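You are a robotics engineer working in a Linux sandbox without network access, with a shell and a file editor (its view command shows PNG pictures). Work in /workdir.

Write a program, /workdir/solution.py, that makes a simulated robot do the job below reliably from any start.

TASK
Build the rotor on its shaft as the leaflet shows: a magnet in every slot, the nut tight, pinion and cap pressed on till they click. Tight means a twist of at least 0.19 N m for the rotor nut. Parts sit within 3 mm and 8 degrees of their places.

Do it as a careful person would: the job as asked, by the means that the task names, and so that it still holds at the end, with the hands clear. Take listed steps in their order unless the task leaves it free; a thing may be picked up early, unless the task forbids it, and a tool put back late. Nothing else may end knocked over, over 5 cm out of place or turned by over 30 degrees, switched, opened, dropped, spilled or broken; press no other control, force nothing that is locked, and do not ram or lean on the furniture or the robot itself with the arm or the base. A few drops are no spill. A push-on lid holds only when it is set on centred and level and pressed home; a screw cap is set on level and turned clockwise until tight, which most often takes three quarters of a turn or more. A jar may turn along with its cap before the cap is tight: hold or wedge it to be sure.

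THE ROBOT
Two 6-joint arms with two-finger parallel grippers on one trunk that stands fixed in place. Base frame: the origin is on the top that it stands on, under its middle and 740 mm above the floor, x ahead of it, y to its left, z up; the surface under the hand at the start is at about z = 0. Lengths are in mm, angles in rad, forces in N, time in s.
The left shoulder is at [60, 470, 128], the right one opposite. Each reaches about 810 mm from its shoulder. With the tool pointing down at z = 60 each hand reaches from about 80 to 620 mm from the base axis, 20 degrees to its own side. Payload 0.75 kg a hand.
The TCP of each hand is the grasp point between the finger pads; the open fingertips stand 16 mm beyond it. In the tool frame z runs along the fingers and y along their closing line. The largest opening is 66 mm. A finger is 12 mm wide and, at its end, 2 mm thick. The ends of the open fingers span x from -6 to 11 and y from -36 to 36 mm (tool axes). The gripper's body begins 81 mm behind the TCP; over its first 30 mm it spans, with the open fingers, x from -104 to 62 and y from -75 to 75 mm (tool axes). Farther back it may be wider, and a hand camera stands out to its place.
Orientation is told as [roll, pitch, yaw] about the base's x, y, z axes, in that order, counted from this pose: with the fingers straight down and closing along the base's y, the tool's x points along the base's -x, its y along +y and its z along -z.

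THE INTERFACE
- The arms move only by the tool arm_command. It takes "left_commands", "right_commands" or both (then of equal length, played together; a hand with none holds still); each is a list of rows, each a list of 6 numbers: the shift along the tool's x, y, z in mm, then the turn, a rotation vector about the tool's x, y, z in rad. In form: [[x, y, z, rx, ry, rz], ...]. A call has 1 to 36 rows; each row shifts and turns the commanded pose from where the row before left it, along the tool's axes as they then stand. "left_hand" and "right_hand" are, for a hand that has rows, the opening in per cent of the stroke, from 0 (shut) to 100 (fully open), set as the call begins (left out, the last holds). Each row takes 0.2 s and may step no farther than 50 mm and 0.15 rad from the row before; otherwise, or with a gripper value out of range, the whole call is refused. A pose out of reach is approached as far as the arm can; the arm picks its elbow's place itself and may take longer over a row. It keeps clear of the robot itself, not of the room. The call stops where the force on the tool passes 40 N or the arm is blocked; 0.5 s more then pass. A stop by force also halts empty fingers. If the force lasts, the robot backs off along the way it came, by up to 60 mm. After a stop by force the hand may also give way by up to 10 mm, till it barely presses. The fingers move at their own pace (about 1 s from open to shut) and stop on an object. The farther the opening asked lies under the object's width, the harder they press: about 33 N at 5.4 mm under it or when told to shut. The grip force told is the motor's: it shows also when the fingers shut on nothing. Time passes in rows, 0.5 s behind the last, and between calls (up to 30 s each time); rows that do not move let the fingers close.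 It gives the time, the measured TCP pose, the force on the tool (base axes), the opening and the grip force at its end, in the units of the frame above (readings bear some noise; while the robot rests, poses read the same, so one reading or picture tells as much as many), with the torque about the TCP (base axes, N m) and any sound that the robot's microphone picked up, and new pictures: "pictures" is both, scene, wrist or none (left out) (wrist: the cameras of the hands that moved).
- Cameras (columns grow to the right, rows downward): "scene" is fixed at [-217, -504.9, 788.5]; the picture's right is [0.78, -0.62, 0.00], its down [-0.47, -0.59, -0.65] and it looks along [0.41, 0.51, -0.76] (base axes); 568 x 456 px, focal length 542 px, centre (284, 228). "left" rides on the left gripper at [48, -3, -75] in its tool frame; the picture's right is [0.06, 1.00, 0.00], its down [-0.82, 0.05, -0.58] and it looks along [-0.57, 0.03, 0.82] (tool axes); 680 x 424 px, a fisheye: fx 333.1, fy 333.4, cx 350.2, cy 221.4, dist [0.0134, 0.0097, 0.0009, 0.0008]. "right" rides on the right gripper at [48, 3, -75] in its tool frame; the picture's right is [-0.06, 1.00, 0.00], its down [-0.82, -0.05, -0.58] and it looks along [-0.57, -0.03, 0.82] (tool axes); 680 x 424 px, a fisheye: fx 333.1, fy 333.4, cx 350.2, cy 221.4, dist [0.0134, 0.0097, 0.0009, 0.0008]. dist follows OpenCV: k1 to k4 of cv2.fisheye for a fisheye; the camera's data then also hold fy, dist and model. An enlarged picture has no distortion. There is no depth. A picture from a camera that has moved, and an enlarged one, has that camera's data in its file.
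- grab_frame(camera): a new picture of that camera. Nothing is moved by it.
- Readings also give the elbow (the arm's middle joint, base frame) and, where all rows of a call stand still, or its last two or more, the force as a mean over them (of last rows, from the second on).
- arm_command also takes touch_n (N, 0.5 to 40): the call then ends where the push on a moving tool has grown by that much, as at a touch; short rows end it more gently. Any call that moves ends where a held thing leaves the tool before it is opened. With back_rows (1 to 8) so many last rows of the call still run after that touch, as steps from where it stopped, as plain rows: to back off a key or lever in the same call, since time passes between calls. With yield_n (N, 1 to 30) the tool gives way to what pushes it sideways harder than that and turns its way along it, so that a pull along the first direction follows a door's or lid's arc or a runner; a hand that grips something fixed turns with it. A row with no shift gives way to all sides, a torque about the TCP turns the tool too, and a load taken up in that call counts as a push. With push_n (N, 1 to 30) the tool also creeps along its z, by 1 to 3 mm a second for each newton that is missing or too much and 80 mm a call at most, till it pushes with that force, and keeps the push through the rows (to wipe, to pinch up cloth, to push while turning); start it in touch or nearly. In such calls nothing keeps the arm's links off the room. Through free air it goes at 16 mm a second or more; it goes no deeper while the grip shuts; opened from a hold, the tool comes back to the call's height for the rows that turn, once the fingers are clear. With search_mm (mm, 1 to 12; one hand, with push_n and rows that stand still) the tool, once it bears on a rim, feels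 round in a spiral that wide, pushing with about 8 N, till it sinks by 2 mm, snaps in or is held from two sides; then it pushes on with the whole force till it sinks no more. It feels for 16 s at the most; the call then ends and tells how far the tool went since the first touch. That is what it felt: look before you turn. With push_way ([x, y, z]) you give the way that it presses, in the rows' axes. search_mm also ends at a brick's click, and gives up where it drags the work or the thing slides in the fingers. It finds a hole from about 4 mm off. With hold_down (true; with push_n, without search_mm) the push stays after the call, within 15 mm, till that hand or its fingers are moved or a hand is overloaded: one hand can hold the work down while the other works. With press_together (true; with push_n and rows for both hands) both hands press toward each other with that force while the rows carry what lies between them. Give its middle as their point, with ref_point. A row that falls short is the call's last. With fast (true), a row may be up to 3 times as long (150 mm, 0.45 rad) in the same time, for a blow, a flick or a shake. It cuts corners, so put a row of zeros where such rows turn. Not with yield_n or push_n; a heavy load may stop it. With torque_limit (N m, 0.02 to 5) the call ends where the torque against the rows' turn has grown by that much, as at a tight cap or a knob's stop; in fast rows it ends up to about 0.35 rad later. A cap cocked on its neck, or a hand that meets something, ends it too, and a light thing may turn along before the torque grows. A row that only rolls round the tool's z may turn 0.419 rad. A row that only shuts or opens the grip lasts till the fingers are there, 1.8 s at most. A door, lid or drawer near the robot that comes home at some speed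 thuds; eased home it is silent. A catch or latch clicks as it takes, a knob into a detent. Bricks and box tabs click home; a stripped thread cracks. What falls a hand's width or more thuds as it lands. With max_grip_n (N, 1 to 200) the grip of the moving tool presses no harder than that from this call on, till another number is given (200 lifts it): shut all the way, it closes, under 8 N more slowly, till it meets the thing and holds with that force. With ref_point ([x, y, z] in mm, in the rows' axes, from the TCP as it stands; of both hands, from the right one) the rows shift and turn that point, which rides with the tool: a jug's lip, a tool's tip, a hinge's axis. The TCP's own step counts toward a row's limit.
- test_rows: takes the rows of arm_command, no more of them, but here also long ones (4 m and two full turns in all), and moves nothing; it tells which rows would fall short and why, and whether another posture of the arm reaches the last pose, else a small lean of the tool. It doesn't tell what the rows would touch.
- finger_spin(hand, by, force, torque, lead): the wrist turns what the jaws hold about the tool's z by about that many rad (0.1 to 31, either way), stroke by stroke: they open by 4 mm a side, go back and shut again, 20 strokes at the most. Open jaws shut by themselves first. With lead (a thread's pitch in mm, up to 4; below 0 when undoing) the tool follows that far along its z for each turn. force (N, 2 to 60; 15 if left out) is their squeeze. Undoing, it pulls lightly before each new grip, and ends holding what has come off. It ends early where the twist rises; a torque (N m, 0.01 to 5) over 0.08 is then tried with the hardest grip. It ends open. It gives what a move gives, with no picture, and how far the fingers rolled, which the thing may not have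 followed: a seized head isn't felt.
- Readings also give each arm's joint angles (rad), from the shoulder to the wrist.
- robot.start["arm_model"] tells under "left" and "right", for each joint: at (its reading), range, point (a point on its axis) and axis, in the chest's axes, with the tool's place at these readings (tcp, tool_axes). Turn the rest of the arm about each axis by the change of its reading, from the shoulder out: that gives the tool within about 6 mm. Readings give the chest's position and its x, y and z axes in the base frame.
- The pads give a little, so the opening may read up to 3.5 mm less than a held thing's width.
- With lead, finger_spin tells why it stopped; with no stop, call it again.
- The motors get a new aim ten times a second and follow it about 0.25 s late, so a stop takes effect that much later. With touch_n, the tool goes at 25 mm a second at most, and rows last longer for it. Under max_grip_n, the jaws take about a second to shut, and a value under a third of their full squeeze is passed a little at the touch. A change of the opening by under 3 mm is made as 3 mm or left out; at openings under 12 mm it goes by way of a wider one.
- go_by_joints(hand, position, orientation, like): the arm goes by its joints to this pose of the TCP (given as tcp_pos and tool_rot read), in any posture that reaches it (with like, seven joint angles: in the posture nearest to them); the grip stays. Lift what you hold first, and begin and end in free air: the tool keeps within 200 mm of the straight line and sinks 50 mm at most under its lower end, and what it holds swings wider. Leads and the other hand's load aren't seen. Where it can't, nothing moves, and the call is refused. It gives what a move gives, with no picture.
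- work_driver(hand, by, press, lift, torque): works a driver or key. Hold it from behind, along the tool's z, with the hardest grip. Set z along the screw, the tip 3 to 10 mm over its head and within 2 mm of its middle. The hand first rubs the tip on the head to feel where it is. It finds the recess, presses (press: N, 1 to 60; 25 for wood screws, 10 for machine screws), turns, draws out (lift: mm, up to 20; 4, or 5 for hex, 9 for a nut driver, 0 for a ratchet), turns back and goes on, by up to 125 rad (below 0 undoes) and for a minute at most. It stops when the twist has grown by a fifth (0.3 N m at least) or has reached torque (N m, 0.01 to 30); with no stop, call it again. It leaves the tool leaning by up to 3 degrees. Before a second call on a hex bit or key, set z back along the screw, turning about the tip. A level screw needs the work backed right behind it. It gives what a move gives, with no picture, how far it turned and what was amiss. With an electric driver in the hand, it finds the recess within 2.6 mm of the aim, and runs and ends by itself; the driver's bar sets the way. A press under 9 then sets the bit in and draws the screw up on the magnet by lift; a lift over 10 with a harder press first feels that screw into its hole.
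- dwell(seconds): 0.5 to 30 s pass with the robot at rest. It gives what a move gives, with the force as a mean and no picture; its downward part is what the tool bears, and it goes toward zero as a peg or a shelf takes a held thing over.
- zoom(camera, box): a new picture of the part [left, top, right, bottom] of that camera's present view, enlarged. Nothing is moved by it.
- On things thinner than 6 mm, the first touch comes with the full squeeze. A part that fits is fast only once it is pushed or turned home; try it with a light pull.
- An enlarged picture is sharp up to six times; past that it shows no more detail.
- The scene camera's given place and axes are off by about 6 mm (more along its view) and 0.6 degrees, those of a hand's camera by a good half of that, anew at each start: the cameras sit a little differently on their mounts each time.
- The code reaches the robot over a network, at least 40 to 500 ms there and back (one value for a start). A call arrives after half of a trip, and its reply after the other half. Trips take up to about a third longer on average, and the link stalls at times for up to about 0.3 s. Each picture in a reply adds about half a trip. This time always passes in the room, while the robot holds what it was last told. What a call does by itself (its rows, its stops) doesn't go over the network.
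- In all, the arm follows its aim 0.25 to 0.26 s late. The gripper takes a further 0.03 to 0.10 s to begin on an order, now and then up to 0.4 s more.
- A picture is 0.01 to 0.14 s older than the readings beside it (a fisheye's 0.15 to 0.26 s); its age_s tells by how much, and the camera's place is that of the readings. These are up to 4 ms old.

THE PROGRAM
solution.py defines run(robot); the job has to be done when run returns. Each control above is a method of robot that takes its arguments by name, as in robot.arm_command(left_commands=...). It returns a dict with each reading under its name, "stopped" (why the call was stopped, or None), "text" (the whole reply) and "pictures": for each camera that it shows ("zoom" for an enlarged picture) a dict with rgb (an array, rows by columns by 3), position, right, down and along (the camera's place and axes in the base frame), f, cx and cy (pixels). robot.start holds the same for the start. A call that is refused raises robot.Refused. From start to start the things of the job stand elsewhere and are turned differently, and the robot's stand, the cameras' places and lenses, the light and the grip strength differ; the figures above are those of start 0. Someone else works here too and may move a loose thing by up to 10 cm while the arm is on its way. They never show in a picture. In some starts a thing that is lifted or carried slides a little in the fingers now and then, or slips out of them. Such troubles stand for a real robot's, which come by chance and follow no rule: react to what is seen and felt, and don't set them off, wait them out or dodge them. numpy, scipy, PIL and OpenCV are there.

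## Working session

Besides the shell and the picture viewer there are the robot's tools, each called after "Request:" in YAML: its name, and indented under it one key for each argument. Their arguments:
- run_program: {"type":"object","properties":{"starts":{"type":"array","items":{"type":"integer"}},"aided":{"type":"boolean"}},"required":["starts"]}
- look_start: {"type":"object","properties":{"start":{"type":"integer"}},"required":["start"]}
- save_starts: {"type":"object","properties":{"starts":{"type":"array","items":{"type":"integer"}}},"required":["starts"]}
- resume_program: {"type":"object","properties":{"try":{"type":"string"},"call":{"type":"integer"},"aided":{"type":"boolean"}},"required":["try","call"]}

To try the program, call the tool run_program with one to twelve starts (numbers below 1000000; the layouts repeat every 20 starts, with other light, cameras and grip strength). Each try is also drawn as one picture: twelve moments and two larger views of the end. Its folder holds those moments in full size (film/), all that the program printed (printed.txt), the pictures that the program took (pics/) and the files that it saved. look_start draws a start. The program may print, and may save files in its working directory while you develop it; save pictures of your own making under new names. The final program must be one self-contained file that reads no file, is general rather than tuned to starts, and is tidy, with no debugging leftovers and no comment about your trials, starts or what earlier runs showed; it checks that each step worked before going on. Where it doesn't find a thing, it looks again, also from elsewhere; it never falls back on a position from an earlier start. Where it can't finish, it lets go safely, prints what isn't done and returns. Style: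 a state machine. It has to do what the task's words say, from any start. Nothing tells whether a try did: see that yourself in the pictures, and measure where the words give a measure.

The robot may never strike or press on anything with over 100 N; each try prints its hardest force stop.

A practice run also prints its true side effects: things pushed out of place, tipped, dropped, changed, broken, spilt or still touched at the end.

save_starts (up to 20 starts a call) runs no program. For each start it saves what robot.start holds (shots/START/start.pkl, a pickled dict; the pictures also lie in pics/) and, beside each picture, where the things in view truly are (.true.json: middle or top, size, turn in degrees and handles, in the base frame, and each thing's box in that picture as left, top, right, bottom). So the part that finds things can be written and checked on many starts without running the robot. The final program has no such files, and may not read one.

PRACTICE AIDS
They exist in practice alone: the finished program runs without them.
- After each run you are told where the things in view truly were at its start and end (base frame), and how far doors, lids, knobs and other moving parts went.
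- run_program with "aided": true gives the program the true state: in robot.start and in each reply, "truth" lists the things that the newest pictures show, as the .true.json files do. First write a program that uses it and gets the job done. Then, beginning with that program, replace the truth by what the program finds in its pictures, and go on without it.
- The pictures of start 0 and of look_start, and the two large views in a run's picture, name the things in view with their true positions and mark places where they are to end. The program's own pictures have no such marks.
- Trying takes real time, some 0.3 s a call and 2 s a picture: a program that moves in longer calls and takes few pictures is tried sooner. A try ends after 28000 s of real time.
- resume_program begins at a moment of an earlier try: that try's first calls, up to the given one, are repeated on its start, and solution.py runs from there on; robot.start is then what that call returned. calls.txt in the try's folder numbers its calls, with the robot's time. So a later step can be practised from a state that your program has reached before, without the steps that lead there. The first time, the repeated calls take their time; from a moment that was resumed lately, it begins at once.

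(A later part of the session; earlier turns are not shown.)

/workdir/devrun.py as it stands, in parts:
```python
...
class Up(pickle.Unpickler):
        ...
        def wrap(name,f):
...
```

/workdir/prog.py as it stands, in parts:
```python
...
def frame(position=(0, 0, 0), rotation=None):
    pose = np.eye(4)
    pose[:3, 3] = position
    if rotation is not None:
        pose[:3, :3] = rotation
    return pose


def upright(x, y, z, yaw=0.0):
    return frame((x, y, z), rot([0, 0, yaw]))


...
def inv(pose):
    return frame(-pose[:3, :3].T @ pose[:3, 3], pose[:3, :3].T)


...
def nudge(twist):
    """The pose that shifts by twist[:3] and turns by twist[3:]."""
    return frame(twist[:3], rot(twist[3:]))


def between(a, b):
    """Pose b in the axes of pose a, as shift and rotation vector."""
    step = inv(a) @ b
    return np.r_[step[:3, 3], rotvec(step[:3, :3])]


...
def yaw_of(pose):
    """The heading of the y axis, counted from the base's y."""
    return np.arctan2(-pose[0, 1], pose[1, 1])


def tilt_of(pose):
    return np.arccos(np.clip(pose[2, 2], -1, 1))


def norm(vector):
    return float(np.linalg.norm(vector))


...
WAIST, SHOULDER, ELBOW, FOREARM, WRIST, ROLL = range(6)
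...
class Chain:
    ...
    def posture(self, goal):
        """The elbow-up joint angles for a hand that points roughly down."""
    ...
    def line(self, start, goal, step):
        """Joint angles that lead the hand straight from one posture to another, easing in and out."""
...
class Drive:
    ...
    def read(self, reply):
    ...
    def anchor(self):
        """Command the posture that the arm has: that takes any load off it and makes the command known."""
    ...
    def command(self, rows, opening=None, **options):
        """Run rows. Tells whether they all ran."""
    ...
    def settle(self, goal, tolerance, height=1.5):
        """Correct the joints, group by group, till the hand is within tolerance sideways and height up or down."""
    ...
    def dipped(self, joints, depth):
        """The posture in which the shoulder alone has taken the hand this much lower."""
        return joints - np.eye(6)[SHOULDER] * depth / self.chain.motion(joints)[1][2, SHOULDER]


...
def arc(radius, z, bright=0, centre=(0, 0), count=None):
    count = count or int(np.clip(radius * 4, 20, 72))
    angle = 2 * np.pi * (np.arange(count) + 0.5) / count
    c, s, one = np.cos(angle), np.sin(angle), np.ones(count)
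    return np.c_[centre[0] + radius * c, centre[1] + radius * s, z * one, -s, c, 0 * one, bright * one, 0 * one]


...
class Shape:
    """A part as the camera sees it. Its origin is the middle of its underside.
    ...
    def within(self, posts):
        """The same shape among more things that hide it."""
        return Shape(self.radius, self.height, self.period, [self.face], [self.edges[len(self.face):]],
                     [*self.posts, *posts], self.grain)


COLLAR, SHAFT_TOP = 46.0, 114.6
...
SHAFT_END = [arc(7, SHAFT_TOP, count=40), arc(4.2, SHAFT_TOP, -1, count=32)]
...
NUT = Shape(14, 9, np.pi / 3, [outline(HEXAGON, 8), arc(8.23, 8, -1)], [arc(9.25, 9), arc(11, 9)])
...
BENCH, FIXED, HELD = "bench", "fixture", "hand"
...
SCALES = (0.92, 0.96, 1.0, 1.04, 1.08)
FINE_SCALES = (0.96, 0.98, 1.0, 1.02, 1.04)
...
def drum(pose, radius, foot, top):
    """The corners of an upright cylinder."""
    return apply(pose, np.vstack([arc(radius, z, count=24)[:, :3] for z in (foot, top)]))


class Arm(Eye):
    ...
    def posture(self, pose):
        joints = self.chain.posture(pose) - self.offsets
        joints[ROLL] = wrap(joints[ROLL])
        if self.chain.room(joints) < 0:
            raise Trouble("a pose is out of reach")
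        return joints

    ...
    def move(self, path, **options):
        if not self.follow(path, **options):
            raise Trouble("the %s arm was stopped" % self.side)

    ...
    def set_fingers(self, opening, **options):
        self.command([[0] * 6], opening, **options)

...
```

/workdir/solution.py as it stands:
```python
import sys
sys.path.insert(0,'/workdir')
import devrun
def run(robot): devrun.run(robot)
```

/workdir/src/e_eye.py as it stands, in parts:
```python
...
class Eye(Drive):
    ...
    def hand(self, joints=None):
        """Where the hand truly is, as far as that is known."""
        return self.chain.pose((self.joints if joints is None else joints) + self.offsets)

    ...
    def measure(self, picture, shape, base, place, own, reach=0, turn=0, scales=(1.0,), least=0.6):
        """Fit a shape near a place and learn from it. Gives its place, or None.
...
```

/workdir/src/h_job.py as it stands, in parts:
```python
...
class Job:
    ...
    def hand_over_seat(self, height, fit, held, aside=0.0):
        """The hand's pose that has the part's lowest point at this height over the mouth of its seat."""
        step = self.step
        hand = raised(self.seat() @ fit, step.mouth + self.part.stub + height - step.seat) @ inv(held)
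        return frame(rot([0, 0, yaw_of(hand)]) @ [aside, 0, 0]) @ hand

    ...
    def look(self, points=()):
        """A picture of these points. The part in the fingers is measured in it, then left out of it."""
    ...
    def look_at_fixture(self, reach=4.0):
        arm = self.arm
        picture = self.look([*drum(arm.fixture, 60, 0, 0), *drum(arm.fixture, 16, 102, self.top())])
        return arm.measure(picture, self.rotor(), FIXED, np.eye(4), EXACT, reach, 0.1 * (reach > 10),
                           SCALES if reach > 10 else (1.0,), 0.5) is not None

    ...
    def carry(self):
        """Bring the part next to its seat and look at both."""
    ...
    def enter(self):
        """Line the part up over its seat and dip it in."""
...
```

```bash
cd /workdir && cat src/f_bench.py src/g_hand.py; cat build.py devrun.py cl.sh sm.py show.py ed.py x1.py
```

```text
# ---------------------------------------------------------------- finding things on the bench

XS, YS = np.arange(-60.0, 460), np.arange(-430.0, 430)
MAP_LEVEL = 12.0
BENCH_COLOUR = np.array([100.0, 165.0, 125.0])

# What each kind shows from above: a colour, and the radii between which it lies.
LOOKS = {
    "fixture": [("blue", 30, 40)],
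    "ring": [("warm", 12, 24), ("cool", 0, 5), ("cool", 33, 40), ("green", 33, 40)],
    "core": [("grey", 11, 25), ("dim", 0, 25), ("green", 35, 41)],
    "nut": [("grey", 9, 12), ("dull", 0, 5), ("green", 18, 24)],
    "bearing": [("reddish", 8.5, 11.5), ("green", 20, 26)],
    "cap": [("warm", 0, 6), ("green", 15, 20)],
    "block": [("warm", 17, 23), ("dim", 0, 8), ("cool", 36, 41), ("green", 38, 44)],
}


class BenchMap:
    """The bench from above, pieced together from a hand's pictures; a millimetre to a pixel."""

    def __init__(self, arm, pictures):
        x, y = np.meshgrid(XS, YS)
        image, best = np.zeros((*x.shape, 3), np.float32), np.zeros(x.shape)
        for picture in pictures:
            camera = arm.camera(picture)
            flat, seen = picture.flatten(inv(camera) @ frame((0, 0, MAP_LEVEL)), XS, YS)
            steep = seen * np.cos(np.arctan2(np.hypot(x - camera[0, 3], y - camera[1, 3]), camera[2, 3]))
            bench = (steep > 0.75) & (flat[..., 1] > 1.15 * flat[..., 0]) & (flat[..., 1] > flat[..., 2])
            if bench.any():
                take = steep > np.maximum(best, 0.55)
                image[take], best[take] = flat[take] * BENCH_COLOUR / np.median(flat[bench], axis=0), steep[take]
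        self.image, self.seen = image, best > 0
        r, g, b = image.transpose(2, 0, 1) + 1
        green = (g > 1.3 * r) & (g > 1.1 * b)
        red = r > 1.6 * g
        warm = (r > 0.85 * g) & (b < 0.8 * r) & ~red
        blue = (b > 1.1 * g) & (b > 1.5 * r)
        self.colours = {"green": green, "red": red, "reddish": (r > 1.2 * g) & (b > 0.65 * g), "warm": warm,
                        "cool": ~warm, "blue": blue, "grey": ~(green | red | warm | blue),
                        "dim": r < 170, "dull": r < 110, "pale": ~green & (b > 90) & (g > 110)}

    def share(self, colour, inner, outer):
        """For each place, the share of a ring about it that has this colour; what is not seen counts a little."""
        radius = np.hypot(*np.mgrid[-int(outer):int(outer) + 1, -int(outer):int(outer) + 1])
        ring = ((radius >= inner) & (radius <= outer)).astype(np.float32)
        values = np.where(self.seen, self.colours[colour], 0.25).astype(np.float32)
        return cv2.filter2D(values, -1, ring / ring.sum())

    def find(self, kind, skip, least=0.3):
        """The places that look like this kind of thing, with their scores, but for circles to skip."""
        score = np.prod([self.share(*zone) for zone in LOOKS[kind]], axis=0)
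        score = cv2.GaussianBlur(score, (0, 0), 1.5) * self.seen
        x, y = np.meshgrid(XS, YS)
        for spot, radius in skip:
            score[np.hypot(x - spot[0], y - spot[1]) < radius] = 0
        found = []
        while len(found) < 4 and score.max() > least:
            at = np.unravel_index(score.argmax(), score.shape)
            found.append((np.array([x[at], y[at]]), score[at]))
            score[np.hypot(x - x[at], y - y[at]) < 40] = 0
        return found

    def largest(self, colour, gaps):
        """The places of the largest patch of a colour, with gaps up to this size closed."""
        mask = cv2.morphologyEx((self.colours[colour] & self.seen).astype(np.uint8), cv2.MORPH_OPEN, np.ones((5, 5)))
        mask = cv2.morphologyEx(mask, cv2.MORPH_CLOSE, np.ones((gaps, gaps)))
        count, labels, stats, _ = cv2.connectedComponentsWithStats(mask)
        j, i = np.nonzero(labels == 1 + stats[1:, cv2.CC_STAT_AREA].argmax()) if count > 1 else ([], [])
        return np.c_[XS[i], YS[j]]

    def tray(self):
        """The pose of the red tray, x along its rows, or None."""
        places = self.largest("red", 15)
        if len(places) < 8000:
            return None
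        (x, y), size, angle = cv2.minAreaRect(places.astype(np.float32))
        return upright(x, y, 0, np.radians(angle + 90 * (size[1] > size[0])))


# ---------------------------------------------------------------- an arm that is told true poses

# The hand's body as boxes in its own axes: x from, x to, half width, height of the underside.
BODY = [(-62, -30, 25, 84), (-20, 20, 75, 86), (-30, 60, 45, 100), (60, 115, 25, 104)]
EXACT = [0.03] * 3 + [3e-4] * 3
SCALES = (0.92, 0.96, 1.0, 1.04, 1.08)
FINE_SCALES = (0.96, 0.98, 1.0, 1.02, 1.04)


def clearance(hand, opening, posts):
    """The least distance of a hand from upright posts (x, y, radius, top)."""
    fingers = [(-8.4 - 0.2 * top, 1.7 + 0.3 * top, opening / 2 + 1.6 + 0.45 * top, foot)
               for foot, top in ((0, 8), (8, 20), (20, 45), (45, 70))]
    low, high, half, under = np.array(fingers + BODY, float).T[..., None]
    x, y = ((posts[:, :2] - hand[:2, 3]) @ rot([0, 0, yaw_of(hand)])[:2, :2]).T
    x = x - under * np.tan(between(upright(0, 0, 0, yaw_of(hand)), hand)[4])
    beside = np.hypot(np.maximum(np.maximum(low - x, x - high), 0), np.maximum(np.abs(y) - half, 0)) - posts[:, 2]
    return np.maximum(beside, hand[2, 3] + under - posts[:, 3]).min()


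def drum(pose, radius, foot, top):
    """The corners of an upright cylinder."""
    return apply(pose, np.vstack([arc(radius, z, count=24)[:, :3] for z in (foot, top)]))


class Arm(Eye):
    """Moves the hand to true poses, and looks."""

    def __init__(self, robot, side):
        super().__init__(robot, side)
        self.sign = 1 if side == "left" else -1
        self.shoulder = self.chain.points[0, :2]
        self.wide = Picture(robot.start["pictures"][side])
        self.hub = np.array([200.0, 150.0 * self.sign])

    def posture(self, pose):
        joints = self.chain.posture(pose) - self.offsets
        joints[ROLL] = wrap(joints[ROLL])
        if self.chain.room(joints) < 0:
            raise Trouble("a pose is out of reach")
        return joints

    def facing(self, x, y, z, roll=0.0):
        """The upright pose at a place in which the wrist has about this roll."""
        dx, dy = np.array([x, y]) - self.shoulder
        return upright(x, y, z, np.arctan2(dy, dx) + roll * np.sign(self.chain.axes[ROLL, 2]))

    def comfort(self, poses, opening, posts):
        """How much room the hand and the joints have in the tightest of these poses, up to 25."""
        try:
            rooms = [150 * self.chain.room(self.posture(pose)) for pose in poses]
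        except Trouble:
            return -np.inf
        return min(25, *rooms, *(clearance(pose, opening, posts) for pose in poses))

    def route(self, poses, step):
        path = [self.joints]
        for pose in poses:
            path += self.chain.line(path[-1], self.posture(pose), step)
        return path[1:]

    def move(self, path, **options):
        if not self.follow(path, **options):
            raise Trouble("the %s arm was stopped" % self.side)

    def go(self, *poses, step=30, **options):
        self.move(self.route(poses, step), **options)

    def travel(self, goal, height, posts, **options):
        """Go to a pose at a safe height: straight, or by way of the hub where the hand can turn freely."""
        now = self.hand()
        first, last = (raised(pose, max(height - pose[2, 3], 0)) for pose in (now, goal))
        level = max(height, min(first[2, 3], last[2, 3]))
        turn = [self.facing(*self.hub, level, joints[ROLL]) for joints in (self.joints, self.posture(goal))]
        best = (-np.inf, None)
        for middle in ([], turn):
            with suppress(Trouble):
                path = self.route(([first] if first[2, 3] > now[2, 3] + 2 else []) + middle + [last], 30)
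                rooms = [clearance(self.hand(joints), self.width, posts) for joints in path]
                room = min(min(rooms) - min(rooms[0], rooms[-1], 25), -2)
                best = max(best, (room, path), key=lambda pair: pair[0])
        if best[1] is None:
            raise Trouble("there is no way to a pose")
        down = self.chain.line(best[1][-1], self.posture(goal), 20) if last[2, 3] > goal[2, 3] else []
        self.move(best[1] + down, **options)

    def park(self, height, posts):
        self.travel(upright(230, 380 * self.sign, 264, -self.sign * np.pi / 2), height, posts)

    def set_fingers(self, opening, **options):
        self.command([[0] * 6], opening, **options)

    def finish(self, picture):
        for body in finger_bodies(self.width):
            picture.cover(apply(inv(self.mount), body))
        return picture

    def look(self, points, fingers_too=False):
        """An enlarged picture that holds these points of the bench, as far as they are in view."""
        size = np.array(self.wide.rgb.shape[1::-1])
        pixels = np.clip(self.wide.project(apply(inv(self.camera()), points)), 0, size)
        side = int(np.clip(np.ptp(pixels, axis=0).max(), 114, size[1]))
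        corner = np.clip((pixels.min(0) + pixels.max(0) - side) / 2, 0, size - side).astype(int)
        reply = self.robot.zoom(camera=self.side, box=[*corner.tolist(), *(corner + side).tolist()])
        picture = self.develop(reply["pictures"]["zoom"])
        return picture if fingers_too else self.finish(picture)

    def glance(self):
        """The camera's whole view."""
        picture = self.finish(self.develop(self.robot.grab_frame(camera=self.side)["pictures"][self.side]))
        cv2.circle(picture.clear, tuple(picture.centre.astype(int).tolist()), 480, 0, 220)
        return picture

    def find_fingertips(self):
        shape = fingers(self.width)
        picture = self.look(apply(self.hand(), shape.edges[:, :3] * [2, 1.25, 1]), fingers_too=True)
        return self.measure(picture, shape, HELD, np.eye(4), [0.05] * 3 + [1e-3] * 3, 9, 0, SCALES) is not None
# build.py final | build.py key=value ...   (dev)
import sys,glob,json,re
src=''.join(open(f).read() for f in sorted(glob.glob('/workdir/src/[a-y]_*.py')))
compile(src,'prog','exec')
if sys.argv[1:]==['final']: open('/workdir/solution.py','w').write(src); print(len(src.split('\n')),'lines')
else:
    states=re.findall(r'    def (\w+)\(self\):',src[src.index('- states'):])
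    open('/workdir/prog.py','w').write(src+'\nSTATES=%r\n'%states)
    cfg={}
    for a in sys.argv[1:]:
        k,v=a.split('=')
        if k=='stop': v=[v.split(',')[0],int(v.split(',')[1])]
        if k=='resume': v=sorted(glob.glob(v))[0]; print(v)
        cfg[k]=v
    json.dump(cfg,open('/workdir/cfg.json','w'))
    open('/workdir/solution.py','w').write("import sys\nsys.path.insert(0,'/workdir')\nimport devrun\ndef run(robot): devrun.run(robot)\n")
# dev-only harness: logs, overlays, checkpoints
import sys,os,pickle,json,time,glob,traceback,io,re
import numpy as np,cv2
import prog as P
np.set_printoptions(suppress=True, precision=2, linewidth=200)
CFG=json.load(open('/workdir/cfg.json'))
class Proxy:
    def __init__(s,robot): s._r=robot; s.start=robot.start; s.Refused=robot.Refused; s.n=0; s.L=[]; s.clock=0
    def __getattr__(s,name):
        if name.startswith('_'): raise AttributeError(name)
        f=getattr(s._r,name)
        def g(**k):
            try: r=f(**k)
            except s.Refused as e: log('REFUSED',name,str(e)[:300]); raise
            s.n+=1; s.clock=r.get('clock',s.clock)
            s.L.append((s.n,name,k,{a:b for a,b in r.items() if a!='pictures'}))
            extra=[l for l in r['text'].split('\n') if not re.match(r'(clock|left_|right_|chest |(left|right) joints allow)',l) and l.strip()]
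            if name not in('zoom','grab_frame') and (extra or r['stopped']): log('  TEXT',name,r['stopped'],' | '.join(extra)[:500])
            return r
        return g
R=None;OUT=None
def log(*a): print('%4d %6.1f'%(R.n,R.clock),*a,file=OUT,flush=True)
def overlay(pic,shape,pose,text):
    im=pic.rgb.copy(); im[pic.clear==0]=(im[pic.clear==0]*0.8+[30,0,0]).astype(np.uint8)
    e=shape.shown(shape.edges,P.inv(pose)[:3,3])
    for u in pic.project(P.apply(pose,e[:,:3])):
        if np.abs(u).max()<3000: cv2.circle(im,tuple(np.round(u*16).astype(int).tolist()),26,(255,0,255),-1,cv2.LINE_AA,4)
    cv2.putText(im,text,(5,28),0,0.85,(0,0,0),5); cv2.putText(im,text,(5,28),0,0.85,(255,255,255),2)
    return im
class Pk(pickle.Pickler):
    def persistent_id(s,o): return 'robot' if o is R else None
class Up(pickle.Unpickler):
    def persistent_load(s,i): return R
def patch():
    os.makedirs('m',exist_ok=True); os.makedirs('ck',exist_ok=True)
    m0=P.Eye.measure; F0=P.Fit; last=[]; cnt=[0]
    def Fit(*a): f=F0(*a); last.append(f); return f
    P.Fit=Fit
    def measure(s,pic,shape,base,place,own,*a,**k):
        h0=s.hand(); fx=s.fixture.copy(); state={x:np.copy(getattr(s,x)) for x in('offsets','mount','fixture','doubt')}
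        last.clear(); r=m0(s,pic,shape,base,place,own,*a,**k); f=max(last,key=lambda f:f.quality-0.005*f.surprise); cnt[0]+=1
        sur=f.surprise; d=P.between(P.inv(fx)@h0,P.inv(s.fixture)@s.hand())
        name='%04d_%03d'%(R.n,cnt[0])
        log('  see',name[5:],s.side[0],base,'r%g'%shape.radius,'q%.2f v%.2f s%.0f'%(f.quality,f.seen,sur),'FAIL' if r is None else 'hand%s own%s'%(np.r_[d[:3],d[3:]*1e3].round(1),np.r_[(r-place)[:3,3],P.rotvec(r[:3,:3]@place[:3,:3].T)*1e3].round(1)))
        cv2.imwrite('m/%s.jpg'%name,overlay(pic,shape,f.pose,'%s q%.2f s%.0f'%(name,f.quality,sur))[...,::-1])
        d={x:y for x,y in pic.__dict__.items() if x not in('smooth','rgb','clear')}
        pickle.dump(dict(pic=d,png=cv2.imencode('.png',pic.rgb)[1],clear=cv2.imencode('.png',pic.clear)[1],state=state,side=s.side,shape=shape,base=base,place=place,own=own,a=a,k=k,r=r,pose=f.pose,width=s.width,chain=s.chain),open('m/%s.pkl'%name,'wb'))
        return r
    P.Eye.measure=measure
    f0=P.Drive.follow
    def follow(s,path,*a,**k):
        j=s.joints; r=f0(s,path,*a,**k); e=s.joints-path[-1]
        if CFG.get('moves'): log('   mv',s.side[0],len(path),'way',np.sign(np.round(path[-1]-(path[-2] if len(path)>1 else j),4)).astype(int),'miss',(e*1e3).round().astype(int),(s.chain.motion(s.joints)[1]@e)[:3].round(1),'' if r else 'SHORT')
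        R.L.append((R.n,'follow',dict(side=s.side,start=j,path=path,end=s.joints,sag=s.more_sag.copy(),play=s.more_play.copy(),weight=s.weight,free=k.get('free',True)),{}))
        return r
    P.Drive.follow=follow
    B0=P.BenchMap.__init__
    def binit(s,*a,**k): B0(s,*a,**k); cv2.imwrite('m/map%04d.jpg'%R.n,np.clip(s.image,0,255).astype(np.uint8)[...,::-1])
    P.BenchMap.__init__=binit
    T0=P.Trouble.__init__
    def tinit(s,*a):
        T0(s,*a)
        if 'out of reach' not in str(a): log('TROUBLE',*a)
    P.Trouble.__init__=tinit
    for name in P.STATES:
        def wrap(name,f):
            def g(s):
                Pk(open('ck/%04d_%s_%d.pkl'%(R.n,name,s.done),'wb')).dump((name,s))
                if CFG.get('stop') and [name,s.done]==CFG['stop']: log('stop'); return None
                log(name.upper(),s.done,P.STEPS[s.done].kind if s.done<len(P.STEPS) else '')
                try: return f(s)
                finally:
                    for x in('miss','sunk','short','check','note'):
                        if x in s.__dict__: v=s.__dict__.pop(x); log('  =',x,np.round(v,3) if isinstance(v,(float,np.ndarray)) else v)
            return g
        setattr(P.Job,name,wrap(name,getattr(P.Job,name)))
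def run(robot):
    global R,OUT
    R=Proxy(robot); OUT=open('out.txt','w'); patch()
    try:
        if CFG.get('resume'):
            f=CFG['resume']; R.n=int(os.path.basename(f)[:4]); state,job=Up(open('/workdir/'+f,'rb')).load()
            if CFG.get('exec'): exec(open('/workdir/'+CFG['exec']).read(),dict(P.__dict__,job=job,log=log,R=R))
            else: job.run(CFG.get('state') or state)
        else: P.Job(R).run()
    except Exception as e:
        log(traceback.format_exc()[-1200:]); print('crash',repr(e)[:100])
    finally: pickle.dump(R.L,open('log.pkl','wb'))
#!/bin/bash
# cl.sh RUN from to : compact log
awk -v a=${2:-0} -v b=${3:-99999} '$1+0>=a && $1+0<=b && $1 ~ /^[0-9]+$/' runs/$1*/out.txt | grep -v "${X:- mv }\|FIND\|CHOOSE\|RELEASE\|Traceback" | sed 's/  */ /g; s/\. / /g; s/\.\]/]/g; s/-0 /0 /g; s/-0\]/0]/g; s/\[ /[/g' | cut -c1-${W:-190}
# sm.py RUN : one line per step
import sys,glob,re
for f in sorted(glob.glob('/workdir/runs/'+sys.argv[1]+'*/out.txt')):
    print(f.split('/')[-2]); line=''; cur=None; lo=int(sys.argv[2]) if len(sys.argv)>2 else 0
    for l in open(f):
        w=l.split()
        if len(w)<3 or not w[0].isdigit():
            if 'Error' in l or 'Trouble:' in l: line+=' !!'+l.strip()[:150]
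            continue
        if w[2].isupper() and len(w)>3 and w[3].isdigit():
            if w[3]!=cur:
                if line and int(cur)>=lo: print(line)
                cur=w[3]; line=' %s %s @%s/%ds'%(w[3],w[4][:3] if len(w)>4 else '',w[0],float(w[1]))
            if w[2] not in 'CHOOSE FIND PICK CARRY ENTER LOWER RELEASE INSPECT PREPARE': line+=' %s@%s'%(w[2],w[0])
        elif w[2]=='=':
            v=[float(x) for x in re.findall(r'-?\d+\.?\d*(?:e-?\d+)?',' '.join(w[4:]))]
            if w[3]=='miss': line+=' m(%.1f,%.1f)'%tuple(v)
            elif w[3]=='check': line+=' z%.1f'%v[2] if v else ' NOCHECK'
            elif w[3]=='note': line+=' ['+' '.join(w[4:])+']'
            else: line+=' %s%.0f'%(w[3][:2],v[0])
        elif w[2]=='see' and w[-1]=='FAIL': line+=' F%s:%s%s'%(w[3],w[5][0],w[7][1:])
        elif w[2] in('TROUBLE','TEXT','REFUSED'): line+=' <%s:%s>'%(w[0],' '.join(w[3:])[:70])
    print(line)
# show.py RUNGLOB cols size n n n ... -> /tmp/a.png (measure overlays by number)
import sys,glob,cv2,numpy as np
from off0 import save
ims=[]
for run in sorted(glob.glob('/workdir/runs/'+sys.argv[1]+'*')):
  for n in sys.argv[4:]:
    for f in sorted(glob.glob(run+'/m/'+('map*' if n=='map' else '*_%03d'%int(n))+'.jpg')):
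        im=cv2.imread(f)[...,::-1]; s=int(sys.argv[3]); ims.append(cv2.resize(im,(s,s*im.shape[0]//im.shape[1]),interpolation=cv2.INTER_AREA))
save(ims,'/tmp/a.png',int(sys.argv[2]))
# tiny edit helper
def ed(name,*pairs):
    import glob
    p=glob.glob('/workdir/src/%s_*.py'%name)[0]; s=open(p).read()
    for a,b in zip(pairs[::2],pairs[1::2]):
        if isinstance(a,tuple):
            i=s.index(a[0]); j=s.index(a[1],i+1) if a[1] else len(s); s=s[:i]+b+s[j:]
        else:
            assert s.count(a)==1,(s.count(a),a); s=s.replace(a,b)
    open(p,'w').write(s)
arm=job.arm
def st(t):
    g=job.hand_over_seat(0,job.fit,job.held); log(t,'rel',between(g,arm.hand())*[1,1,1,1e3,1e3,1e3],R.L[-1][3].get(arm.side+'_wrist_force'))
job.carry()
for off in ([2,0],[0,2],[-2,-1.5],[-1.8,0]):
    g=job.hand_over_seat(0,job.fit,job.held)@frame((*off,0))
    arm.go(raised(g,5)); arm.settle(arm.dipped(arm.posture(g),-5),0.5,2); st('start %s'%off)
    way=(arm.hand()@inv(TIPS))[:3,:3].T@[0,0,-1]
    arm.command([[0]*6]*3,push_n=8,search_mm=3,push_way=way.round(4).tolist()); st('searched')
    arm.anchor(); st('anchored')
    arm.go(raised(arm.hand(),g[2,3]+16-arm.hand()[2,3]),step=8); job.look_at_core(job.step.slot)
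```

```bash
cd /workdir && cat > x1.py <<'EOF'
arm=job.arm
g=job.hand_over_seat(0,job.fit,job.held)
def st(t):
    g2=job.hand_over_seat(0,job.fit,job.held); h=arm.hand(); r=R.L[-1][3] or R.L[-2][3]
    log(t,'rel',(h[:3,3]-g2[:3,3]).round(1),'tilt',round(tilt_of(h)*1e3),'roll',arm.joints[ROLL].round(2),'w',arm.width,r.get(arm.side+'_wrist_force'),r.get(arm.side+'_ft_torque'))
log('held',between(np.eye(4),job.held))
goal=g
for _ in range(3):
    hover = arm.dipped(arm.posture(goal), -6)
    if norm(arm.hand(hover)[:3, 3] - arm.hand()[:3, 3]) > 4:
        arm.move(arm.chain.line(arm.joints, hover, 10))
    arm.settle(hover, 0.35, 2.5)
    job.look_at_fixture()
    goal = job.hand_over_seat(0, job.fit, job.held)
    gap = arm.hand()[2, 3] - goal[2, 3]
    miss = between(goal, arm.hand(arm.dipped(arm.joints, gap)))[:2]
    log('miss',miss,gap)
    if np.abs(miss).max() < 0.6: break
hover = arm.joints
arm.move([arm.dipped(hover, depth) for depth in (gap / 2, gap - 1, gap + 2, gap + 5)], free=False)
st('dipped')
def nut():
    pic=arm.look(drum(arm.fixture,22,105,120))
    p=arm.measure(pic,NUT.within([(8.1,0,6)]),FIXED,upright(0,0,arm.hand()[2,3]+job.held[2,3],yaw_of(inv(arm.fixture)@arm.hand()@job.held)),[0.5,0.5,3,0.02,0.02,0.5],4,0.6,SCALES,0.3)
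    log('nut',None if p is None else between(np.eye(4),p))
nut()
for by in (6.3,15,31,15):
    r=arm.read(R.finger_spin(hand=arm.side,by=by,lead=1.5,torque=0.3)); arm.order=None
    st('spun %s'%by)
    nut()
EOF
python3 build.py resume=runs/020_start21/ck/0390* exec=x1.py
```

```text
runs/020_start21/ck/0390_enter_16.pkl
```

Request:
resume_program:
  try: "020_start21"
  call: 390

```text
start 21: the program ran to its end; ended at 1040 s after 13 calls; force stops 0; side effects: none; picture: runs/021_start21/film.png
truly, at the start (base frame, mm): brass end ring middle [40.0, 95.0, 4.0], turned -160.0 degrees; brass end ring middle [41.0, 322.0, 4.0], turned 154.0 degrees; slotted rotor core middle [153.0, 143.0, 10.0], turned -172.0 degrees; slotted rotor core middle [251.0, 319.0, 10.0], turned -179.0 degrees; rotor magnet middle [63.0, -90.0, 16.0], turned -81.0 degrees; rotor magnet middle [68.0, -126.0, 16.0], turned -81.0 degrees; rotor magnet middle [73.0, -161.0, 16.0], turned -81.0 degrees; rotor magnet middle [79.0, -197.0, 16.0], turned -81.0 degrees; rotor magnet middle [84.0, -233.0, 16.0], turned -81.0 degrees; rotor magnet middle [89.0, -268.0, 16.0], turned -81.0 degrees; rotor magnet middle [128.0, -80.0, 16.0], turned -81.0 degrees; rotor magnet middle [133.0, -116.0, 16.0], turned -81.0 degrees; rotor magnet middle [138.0, -152.0, 16.0], turned -81.0 degrees; rotor magnet middle [144.0, -187.0, 16.0], turned -81.0 degrees; rotor magnet middle [149.0, -223.0, 16.0], turned -81.0 degrees; rotor magnet middle [154.0, -259.0, 16.0], turned -81.0 degrees
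truly, at the end (base frame, mm): brass end ring middle [201.0, 40.0, 98.0], turned 180.0 degrees; brass end ring middle [200.0, 40.0, 50.0], turned 179.0 degrees; slotted rotor core middle [200.0, 40.0, 64.0], turned -178.0 degrees; slotted rotor core middle [201.0, 40.0, 84.0], turned 180.0 degrees; rotor magnet middle [183.0, 51.0, 84.0], turned -30.0 degrees; rotor magnet middle [201.0, 61.0, 84.0], turned 90.0 degrees; rotor magnet middle [219.0, 50.0, 84.0], turned 29.0 degrees; rotor magnet middle [219.0, 29.0, 84.0], turned -30.0 degrees; rotor magnet middle [201.0, 19.0, 84.0], turned -90.0 degrees; rotor magnet middle [182.0, 30.0, 84.0], turned -152.0 degrees; pinion bearing middle [347.0, 207.0, 5.0], turned -102.0 degrees; rotor nut middle [200.0, 40.0, 110.0], turned -72.0 degrees; sun pinion middle [275.0, -87.0, 30.0], turned -85.0 degrees; retaining cap middle [210.0, -228.0, 8.0], turned -116.0 degrees; rotor shaft middle [200.0, 40.0, 63.0], turned 179.0 degrees; pinion block middle [275.0, -87.0, 10.0], turned -85.0 degrees
```

```bash
cd /workdir && W=700 ./cl.sh 021; python3 show.py 021 4 340 1 2 3 4 5 6 7 8 9 10 11 12
```

```text
 390 0.0 held [0.37 -0.03 -1.6 0 0 -1.05]
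 393 769.5 see 001 l hand r14 q0.93 v0.81 s0 hand[0 0 0 0 0 0] own[0 0 0 0.3 0 -0.7]
 393 769.5 see 002 l fixture r59 q0.93 v0.58 s0 hand[0.2 0.1 0.1 0.7 -0.6 -1.3] own[0 0 0 0 0 0]
 393 769.5 miss [0.37 0.01] 4.198753039557516
 394 771.9 dipped rel [1 -0.8 1.3] tilt 11 roll -0.07 w 23.2 [1.2, -0.9, 5.4] [0.0, -0.02, 0.0]
 395 771.9 see 003 l fixture r14 q0.94 v0.82 s10 hand[0 -0.4 0 1 0.1 -0.6] own[-1.4 -0.2 0.4 -2.8 -0.3 -1 ]
 395 771.9 nut [-1.37 -0.23 116.32 0 0 0.79]
 396 834.7 TEXT finger_spin None fingers rolled: 4.049 | strokes: 4
 396 834.7 spun 6.3 rel [-2.6 -1.2 -5.3] tilt 24 roll -3.06 w 66.0 [0.2, -0.2, 2.0] [0.09, -0.03, -0.02]
 397 834.7 see 004 l fixture r14 q0.98 v1.00 s1 hand[1.3 -1.6 -0.5 -1.5 -4.8 2.5] own[0 0.1 -0.5 1.3 1.9 267.8]
 397 834.7 nut [0.01 0.07 108.72 0 0 -1.95]
 398 922.7 TEXT finger_spin None fingers rolled: 2.339 | strokes: 6
 398 922.7 spun 15 rel [-1.1 1.4 -10.2] tilt 31 roll -2.99 w 66.0 [-0.1, -2.8, 3.5] [0.22, 0.0, -0.02]
 399 922.7 see 005 l fixture r14 q0.96 v1.00 s1 hand[0.2 0.2 -1.4 -0.1 -2.6 -0.3] own[-0.1 0 2.3 -0.8 1.7 -66.5]
 399 922.7 nut [-0.08 0.03 106.67 0 0 -2.21]
 400 969.8 TEXT finger_spin the arm has no room for the strokes fingers rolled: 3.351 | strokes: 4 | stopped: the arm has no room for the strokes
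 400 969.8 spun 31 rel [-1 1.1 -11 ] tilt 26 roll -2.65 w 26.4 [2.0, -5.9, 0.4] [0.23, 0.0, 0.04]
 401 969.8 see 006 l fixture r14 q0.95 v0.93 s1 hand[0.1 0.5 -0.8 -0.1 -1 -0.7] own[0 -0.1 1.7 1.5 1.6 -398.4]
 401 969.8 nut [-0.04 -0.09 105.3 0 0 -2.2 ]
 402 1040.0 TEXT finger_spin None fingers rolled: 6.702 | strokes: 6
 402 1040.0 spun 15 rel [-1.7 1.4 -14 ] tilt 26 roll -2.71 w 61.7 [-2.4, 6.6, -2.6] [-0.26, -0.07, 0.05]
 403 1040.0 see 007 l fixture r14 q0.94 v1.00 s1 hand[0.4 0 -0.9 -0.8 -2.3 -0.1] own[-0.1 0.2 2.1 -3.2 0.2 -450.5]
 403 1040.0 nut [-0.14 0.2 102.67 0 0 -2.31]
```

View /tmp/a.png

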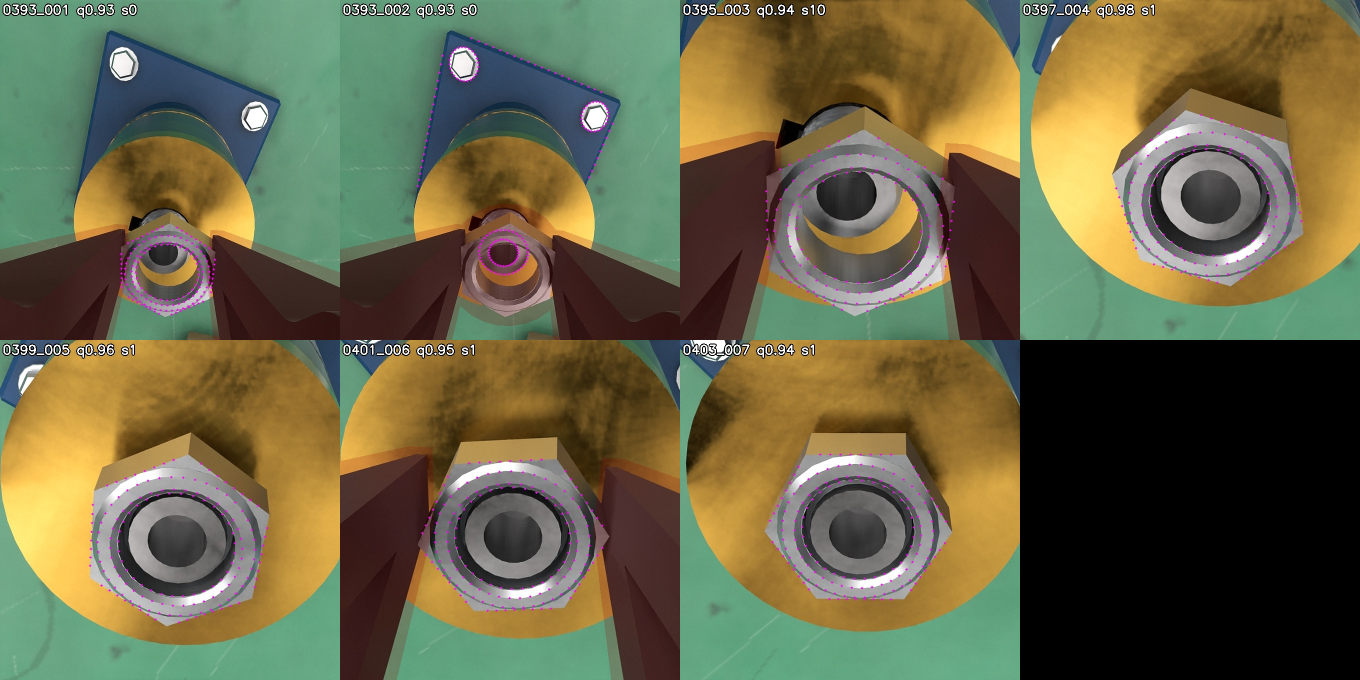

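```bash
cd /workdir && cat > x1.py <<'EOF'
arm=job.arm
def st(t):
    g2=job.hand_over_seat(0,job.fit,job.held); h=arm.hand(); r=R.L[-1][3] or R.L[-2][3]
    log(t,'rel',(h[:3,3]-g2[:3,3]).round(1),'tilt',round(tilt_of(h)*1e3),'roll',arm.joints[ROLL].round(3),'w',arm.width,r.get(arm.side+'_wrist_force'),r.get(arm.side+'_ft_torque'))
while True:
    s=job.enter(); st('enter '+s)
    if s=='lower' or job.sunk>2: break
    job.carry()
def roll(angle,per=0.41,**k):
    if arm.order is None: arm.anchor()
    n=int(np.ceil(abs(angle)/per)); row=[0,0,0,0,0,round(angle/n,4)]
    for i in range(n): arm.order=arm.order@nudge(row)
    return arm.command([row]*n,**k)
def nut(z):
    pic=arm.look(drum(arm.fixture,32,100,118))
    sh=Shape(28,8,0,[arc(28,102)],SHAFT_END,[(14,102,z+8)])
    arm.measure(pic,Shape(28,8,0,[arc(28,102)]),FIXED,np.eye(4),[0.3,0.3,0.1,0.002,0.002,0.01],3,0,FINE_SCALES)
    p=arm.measure(pic,NUT.within([(8.1,0,SHAFT_TOP-z)]),FIXED,upright(0,0,z,yaw_of(inv(arm.fixture)@arm.hand())),[0.3,0.3,3,0.01,0.01,0.5],4,0.6,SCALES,0.3)
    log('nut',None if p is None else between(np.eye(4),p)); return p
log('axis',arm.chain.axes[ROLL],arm.chain.limits[ROLL])
r0=arm.joints[ROLL]
roll(2.6-r0 if True else 0,torque_limit=0.3); st('first')
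for i in range(9):
    arm.set_fingers(40); 
    roll(-5*np.pi/3); st('back')
    p=nut(110-1.25*i)
    goal=arm.fixture@p@frame((0,0,1.6)); goal=upright(*goal[:3,3],yaw_of(arm.hand())+wrap(yaw_of(goal)-yaw_of(arm.hand()),np.pi/3))
    arm.settle(arm.posture(goal),0.6,0.7); st('settled')
    arm.set_fingers(0); st('shut')
    if p[2,3]>103.8:
        roll(5*np.pi/3,torque_limit=0.3); st('turned')
    else:
        tot=0;ok=True
        while tot<5.2 and ok:
            ok=roll(0.25,0.05,torque_limit=0.3); tot+=0.25; st('slow %.2f'%tot)
        if not ok: break
for i in range(8):
    roll(0.015); st('more')
arm.anchor(); st('anch')
arm.set_fingers(40); nut(102)
EOF
python3 build.py resume=runs/020_start21/ck/0390* exec=x1.py
```

```text
runs/020_start21/ck/0390_enter_16.pkl
```

Request:
resume_program:
  try: "020_start21"
  call: 390

```text
start 21: the program ran to its end; ended at 775 s after 6 calls; force stops 0; side effects: ipm nut is still touched; picture: runs/022_start21/film.png
truly, at the start (base frame, mm): brass end ring middle [40.0, 95.0, 4.0], turned -160.0 degrees; brass end ring middle [41.0, 322.0, 4.0], turned 154.0 degrees; slotted rotor core middle [153.0, 143.0, 10.0], turned -172.0 degrees; slotted rotor core middle [251.0, 319.0, 10.0], turned -179.0 degrees; rotor magnet middle [63.0, -90.0, 16.0], turned -81.0 degrees; rotor magnet middle [68.0, -126.0, 16.0], turned -81.0 degrees; rotor magnet middle [73.0, -161.0, 16.0], turned -81.0 degrees; rotor magnet middle [79.0, -197.0, 16.0], turned -81.0 degrees; rotor magnet middle [84.0, -233.0, 16.0], turned -81.0 degrees; rotor magnet middle [89.0, -268.0, 16.0], turned -81.0 degrees; rotor magnet middle [128.0, -80.0, 16.0], turned -81.0 degrees; rotor magnet middle [133.0, -116.0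, 16.0], turned -81.0 degrees; rotor magnet middle [138.0, -152.0, 16.0], turned -81.0 degrees; rotor magnet middle [144.0, -187.0, 16.0], turned -81.0 degrees; rotor magnet middle [149.0, -223.0, 16.0], turned -81.0 degrees; rotor magnet middle [154.0, -259.0, 16.0], turned -81.0 degrees
truly, at the end (base frame, mm): brass end ring middle [200.0, 40.0, 98.0], turned -180.0 degrees; brass end ring middle [200.0, 40.0, 50.0], turned 180.0 degrees; slotted rotor core middle [201.0, 40.0, 64.0], turned -178.0 degrees; slotted rotor core middle [200.0, 40.0, 84.0], turned -180.0 degrees; pinion bearing middle [347.0, 207.0, 5.0], turned -102.0 degrees; rotor nut middle [203.0, 40.0, 127.0], turned 105.0 degrees; sun pinion middle [275.0, -87.0, 30.0], turned -85.0 degrees; retaining cap middle [210.0, -228.0, 8.0], turned -116.0 degrees; rotor shaft middle [200.0, 40.0, 63.0], turned -180.0 degrees; pinion block middle [275.0, -87.0, 10.0], turned -85.0 degrees; magnet comb middle [108.0, -174.0, 6.0], turned -81.0 degrees; leaflet middle [459.0, -66.0, 133.0], turned -102.0 degrees
crash AttributeError("'Job' object has no attribute 'sunk'")
```

```bash
cd /workdir && W=260 ./cl.sh 022
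```

```text
 390 0.0 ENTER 16 nut
 394 771.1 see 001 l hand r14 q0.92 v0.81 s0 hand[0 0 0 0 0 0] own[0 0 0 0.3 0 -0.1]
 394 771.1 see 002 l fixture r59 q0.95 v0.58 s1 hand[0.4 0 0 0.4 -0.9 -1.3] own[0 0 0 0 0 0]
 396 775.2 = miss [0.51 0.02]
 396 775.2 = sunk -0.894
 396 775.2 enter carry rel [1.3 -0.5 8.9] tilt 23 roll -0.075 w 23.2 [0.2, -2.1, -0.2] [0.16, 0.11, 0.02]
```

```bash
cd /workdir && python3 - <<'EOF'
s=open('x1.py').read()
i=s.index('while True:'); j=s.index('def roll')
s=s[:i]+'''goal=job.hand_over_seat(0,job.fit,job.held)
for _ in range(3):
    hover = arm.dipped(arm.posture(goal), -6)
    if norm(arm.hand(hover)[:3, 3] - arm.hand()[:3, 3]) > 4:
        arm.move(arm.chain.line(arm.joints, hover, 10))
    arm.settle(hover, 0.35, 2.5)
    job.look_at_fixture()
    goal = job.hand_over_seat(0, job.fit, job.held)
    gap = arm.hand()[2, 3] - goal[2, 3]
    miss = between(goal, arm.hand(arm.dipped(arm.joints, gap)))[:2]
    log('miss',miss,gap)
    if np.abs(miss).max() < 0.6: break
hover = arm.joints
arm.move([arm.dipped(hover, depth) for depth in (gap / 2, gap - 2)], free=False); st('near'); job.look_at_fixture(); st('near')
arm.move([arm.dipped(hover, depth) for depth in (gap + 2, gap + 5,gap+8)], free=False)
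st('dipped'); job.look_at_fixture(); st('dipped')
'''+s[j:]
s=s.replace("roll(2.6-r0 if True else 0,torque_limit=0.3); st('first')","for i in range(5): roll((2.6-r0)/5,torque_limit=0.3); st('first')")
open('x1.py','w').write(s)
EOF
```

```text
(no output)
```

Request:
resume_program:
  try: "020_start21"
  call: 390

```text
start 21: the program ran to its end; ended at 884 s after 88 calls; force stops 1, the hardest at 53 N; side effects: none; picture: runs/023_start21/film.png
truly, at the start (base frame, mm): brass end ring middle [40.0, 95.0, 4.0], turned -160.0 degrees; brass end ring middle [41.0, 322.0, 4.0], turned 154.0 degrees; slotted rotor core middle [153.0, 143.0, 10.0], turned -172.0 degrees; slotted rotor core middle [251.0, 319.0, 10.0], turned -179.0 degrees; rotor magnet middle [63.0, -90.0, 16.0], turned -81.0 degrees; rotor magnet middle [68.0, -126.0, 16.0], turned -81.0 degrees; rotor magnet middle [73.0, -161.0, 16.0], turned -81.0 degrees; rotor magnet middle [79.0, -197.0, 16.0], turned -81.0 degrees; rotor magnet middle [84.0, -233.0, 16.0], turned -81.0 degrees; rotor magnet middle [89.0, -268.0, 16.0], turned -81.0 degrees; rotor magnet middle [128.0, -80.0, 16.0], turned -81.0 degrees; rotor magnet middle [133.0, -116.0, 16.0], turned -81.0 degrees; rotor magnet middle [138.0, -152.0, 16.0], turned -81.0 degrees; rotor magnet middle [144.0, -187.0, 16.0], turned -81.0 degrees; rotor magnet middle [149.0, -223.0, 16.0], turned -81.0 degrees; rotor magnet middle [154.0, -259.0, 16.0], turned -81.0 degrees
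truly, at the end (base frame, mm): brass end ring middle [200.0, 40.0, 98.0], turned 178.0 degrees; brass end ring middle [200.0, 40.0, 50.0], turned 178.0 degrees; slotted rotor core middle [200.0, 40.0, 64.0], turned 180.0 degrees; slotted rotor core middle [200.0, 40.0, 84.0], turned 178.0 degrees; pinion bearing middle [347.0, 207.0, 5.0], turned -102.0 degrees; rotor nut middle [200.0, 40.0, 107.0], turned 80.0 degrees; sun pinion middle [275.0, -87.0, 30.0], turned -85.0 degrees; retaining cap middle [210.0, -228.0, 8.0], turned -116.0 degrees; rotor shaft middle [200.0, 40.0, 63.0], turned 178.0 degrees; pinion block middle [275.0, -87.0, 10.0], turned -85.0 degrees; magnet comb middle [108.0, -174.0, 6.0], turned -81.0 degrees; leaflet middle [459.0, -66.0, 133.0], turned -102.0 degrees
```

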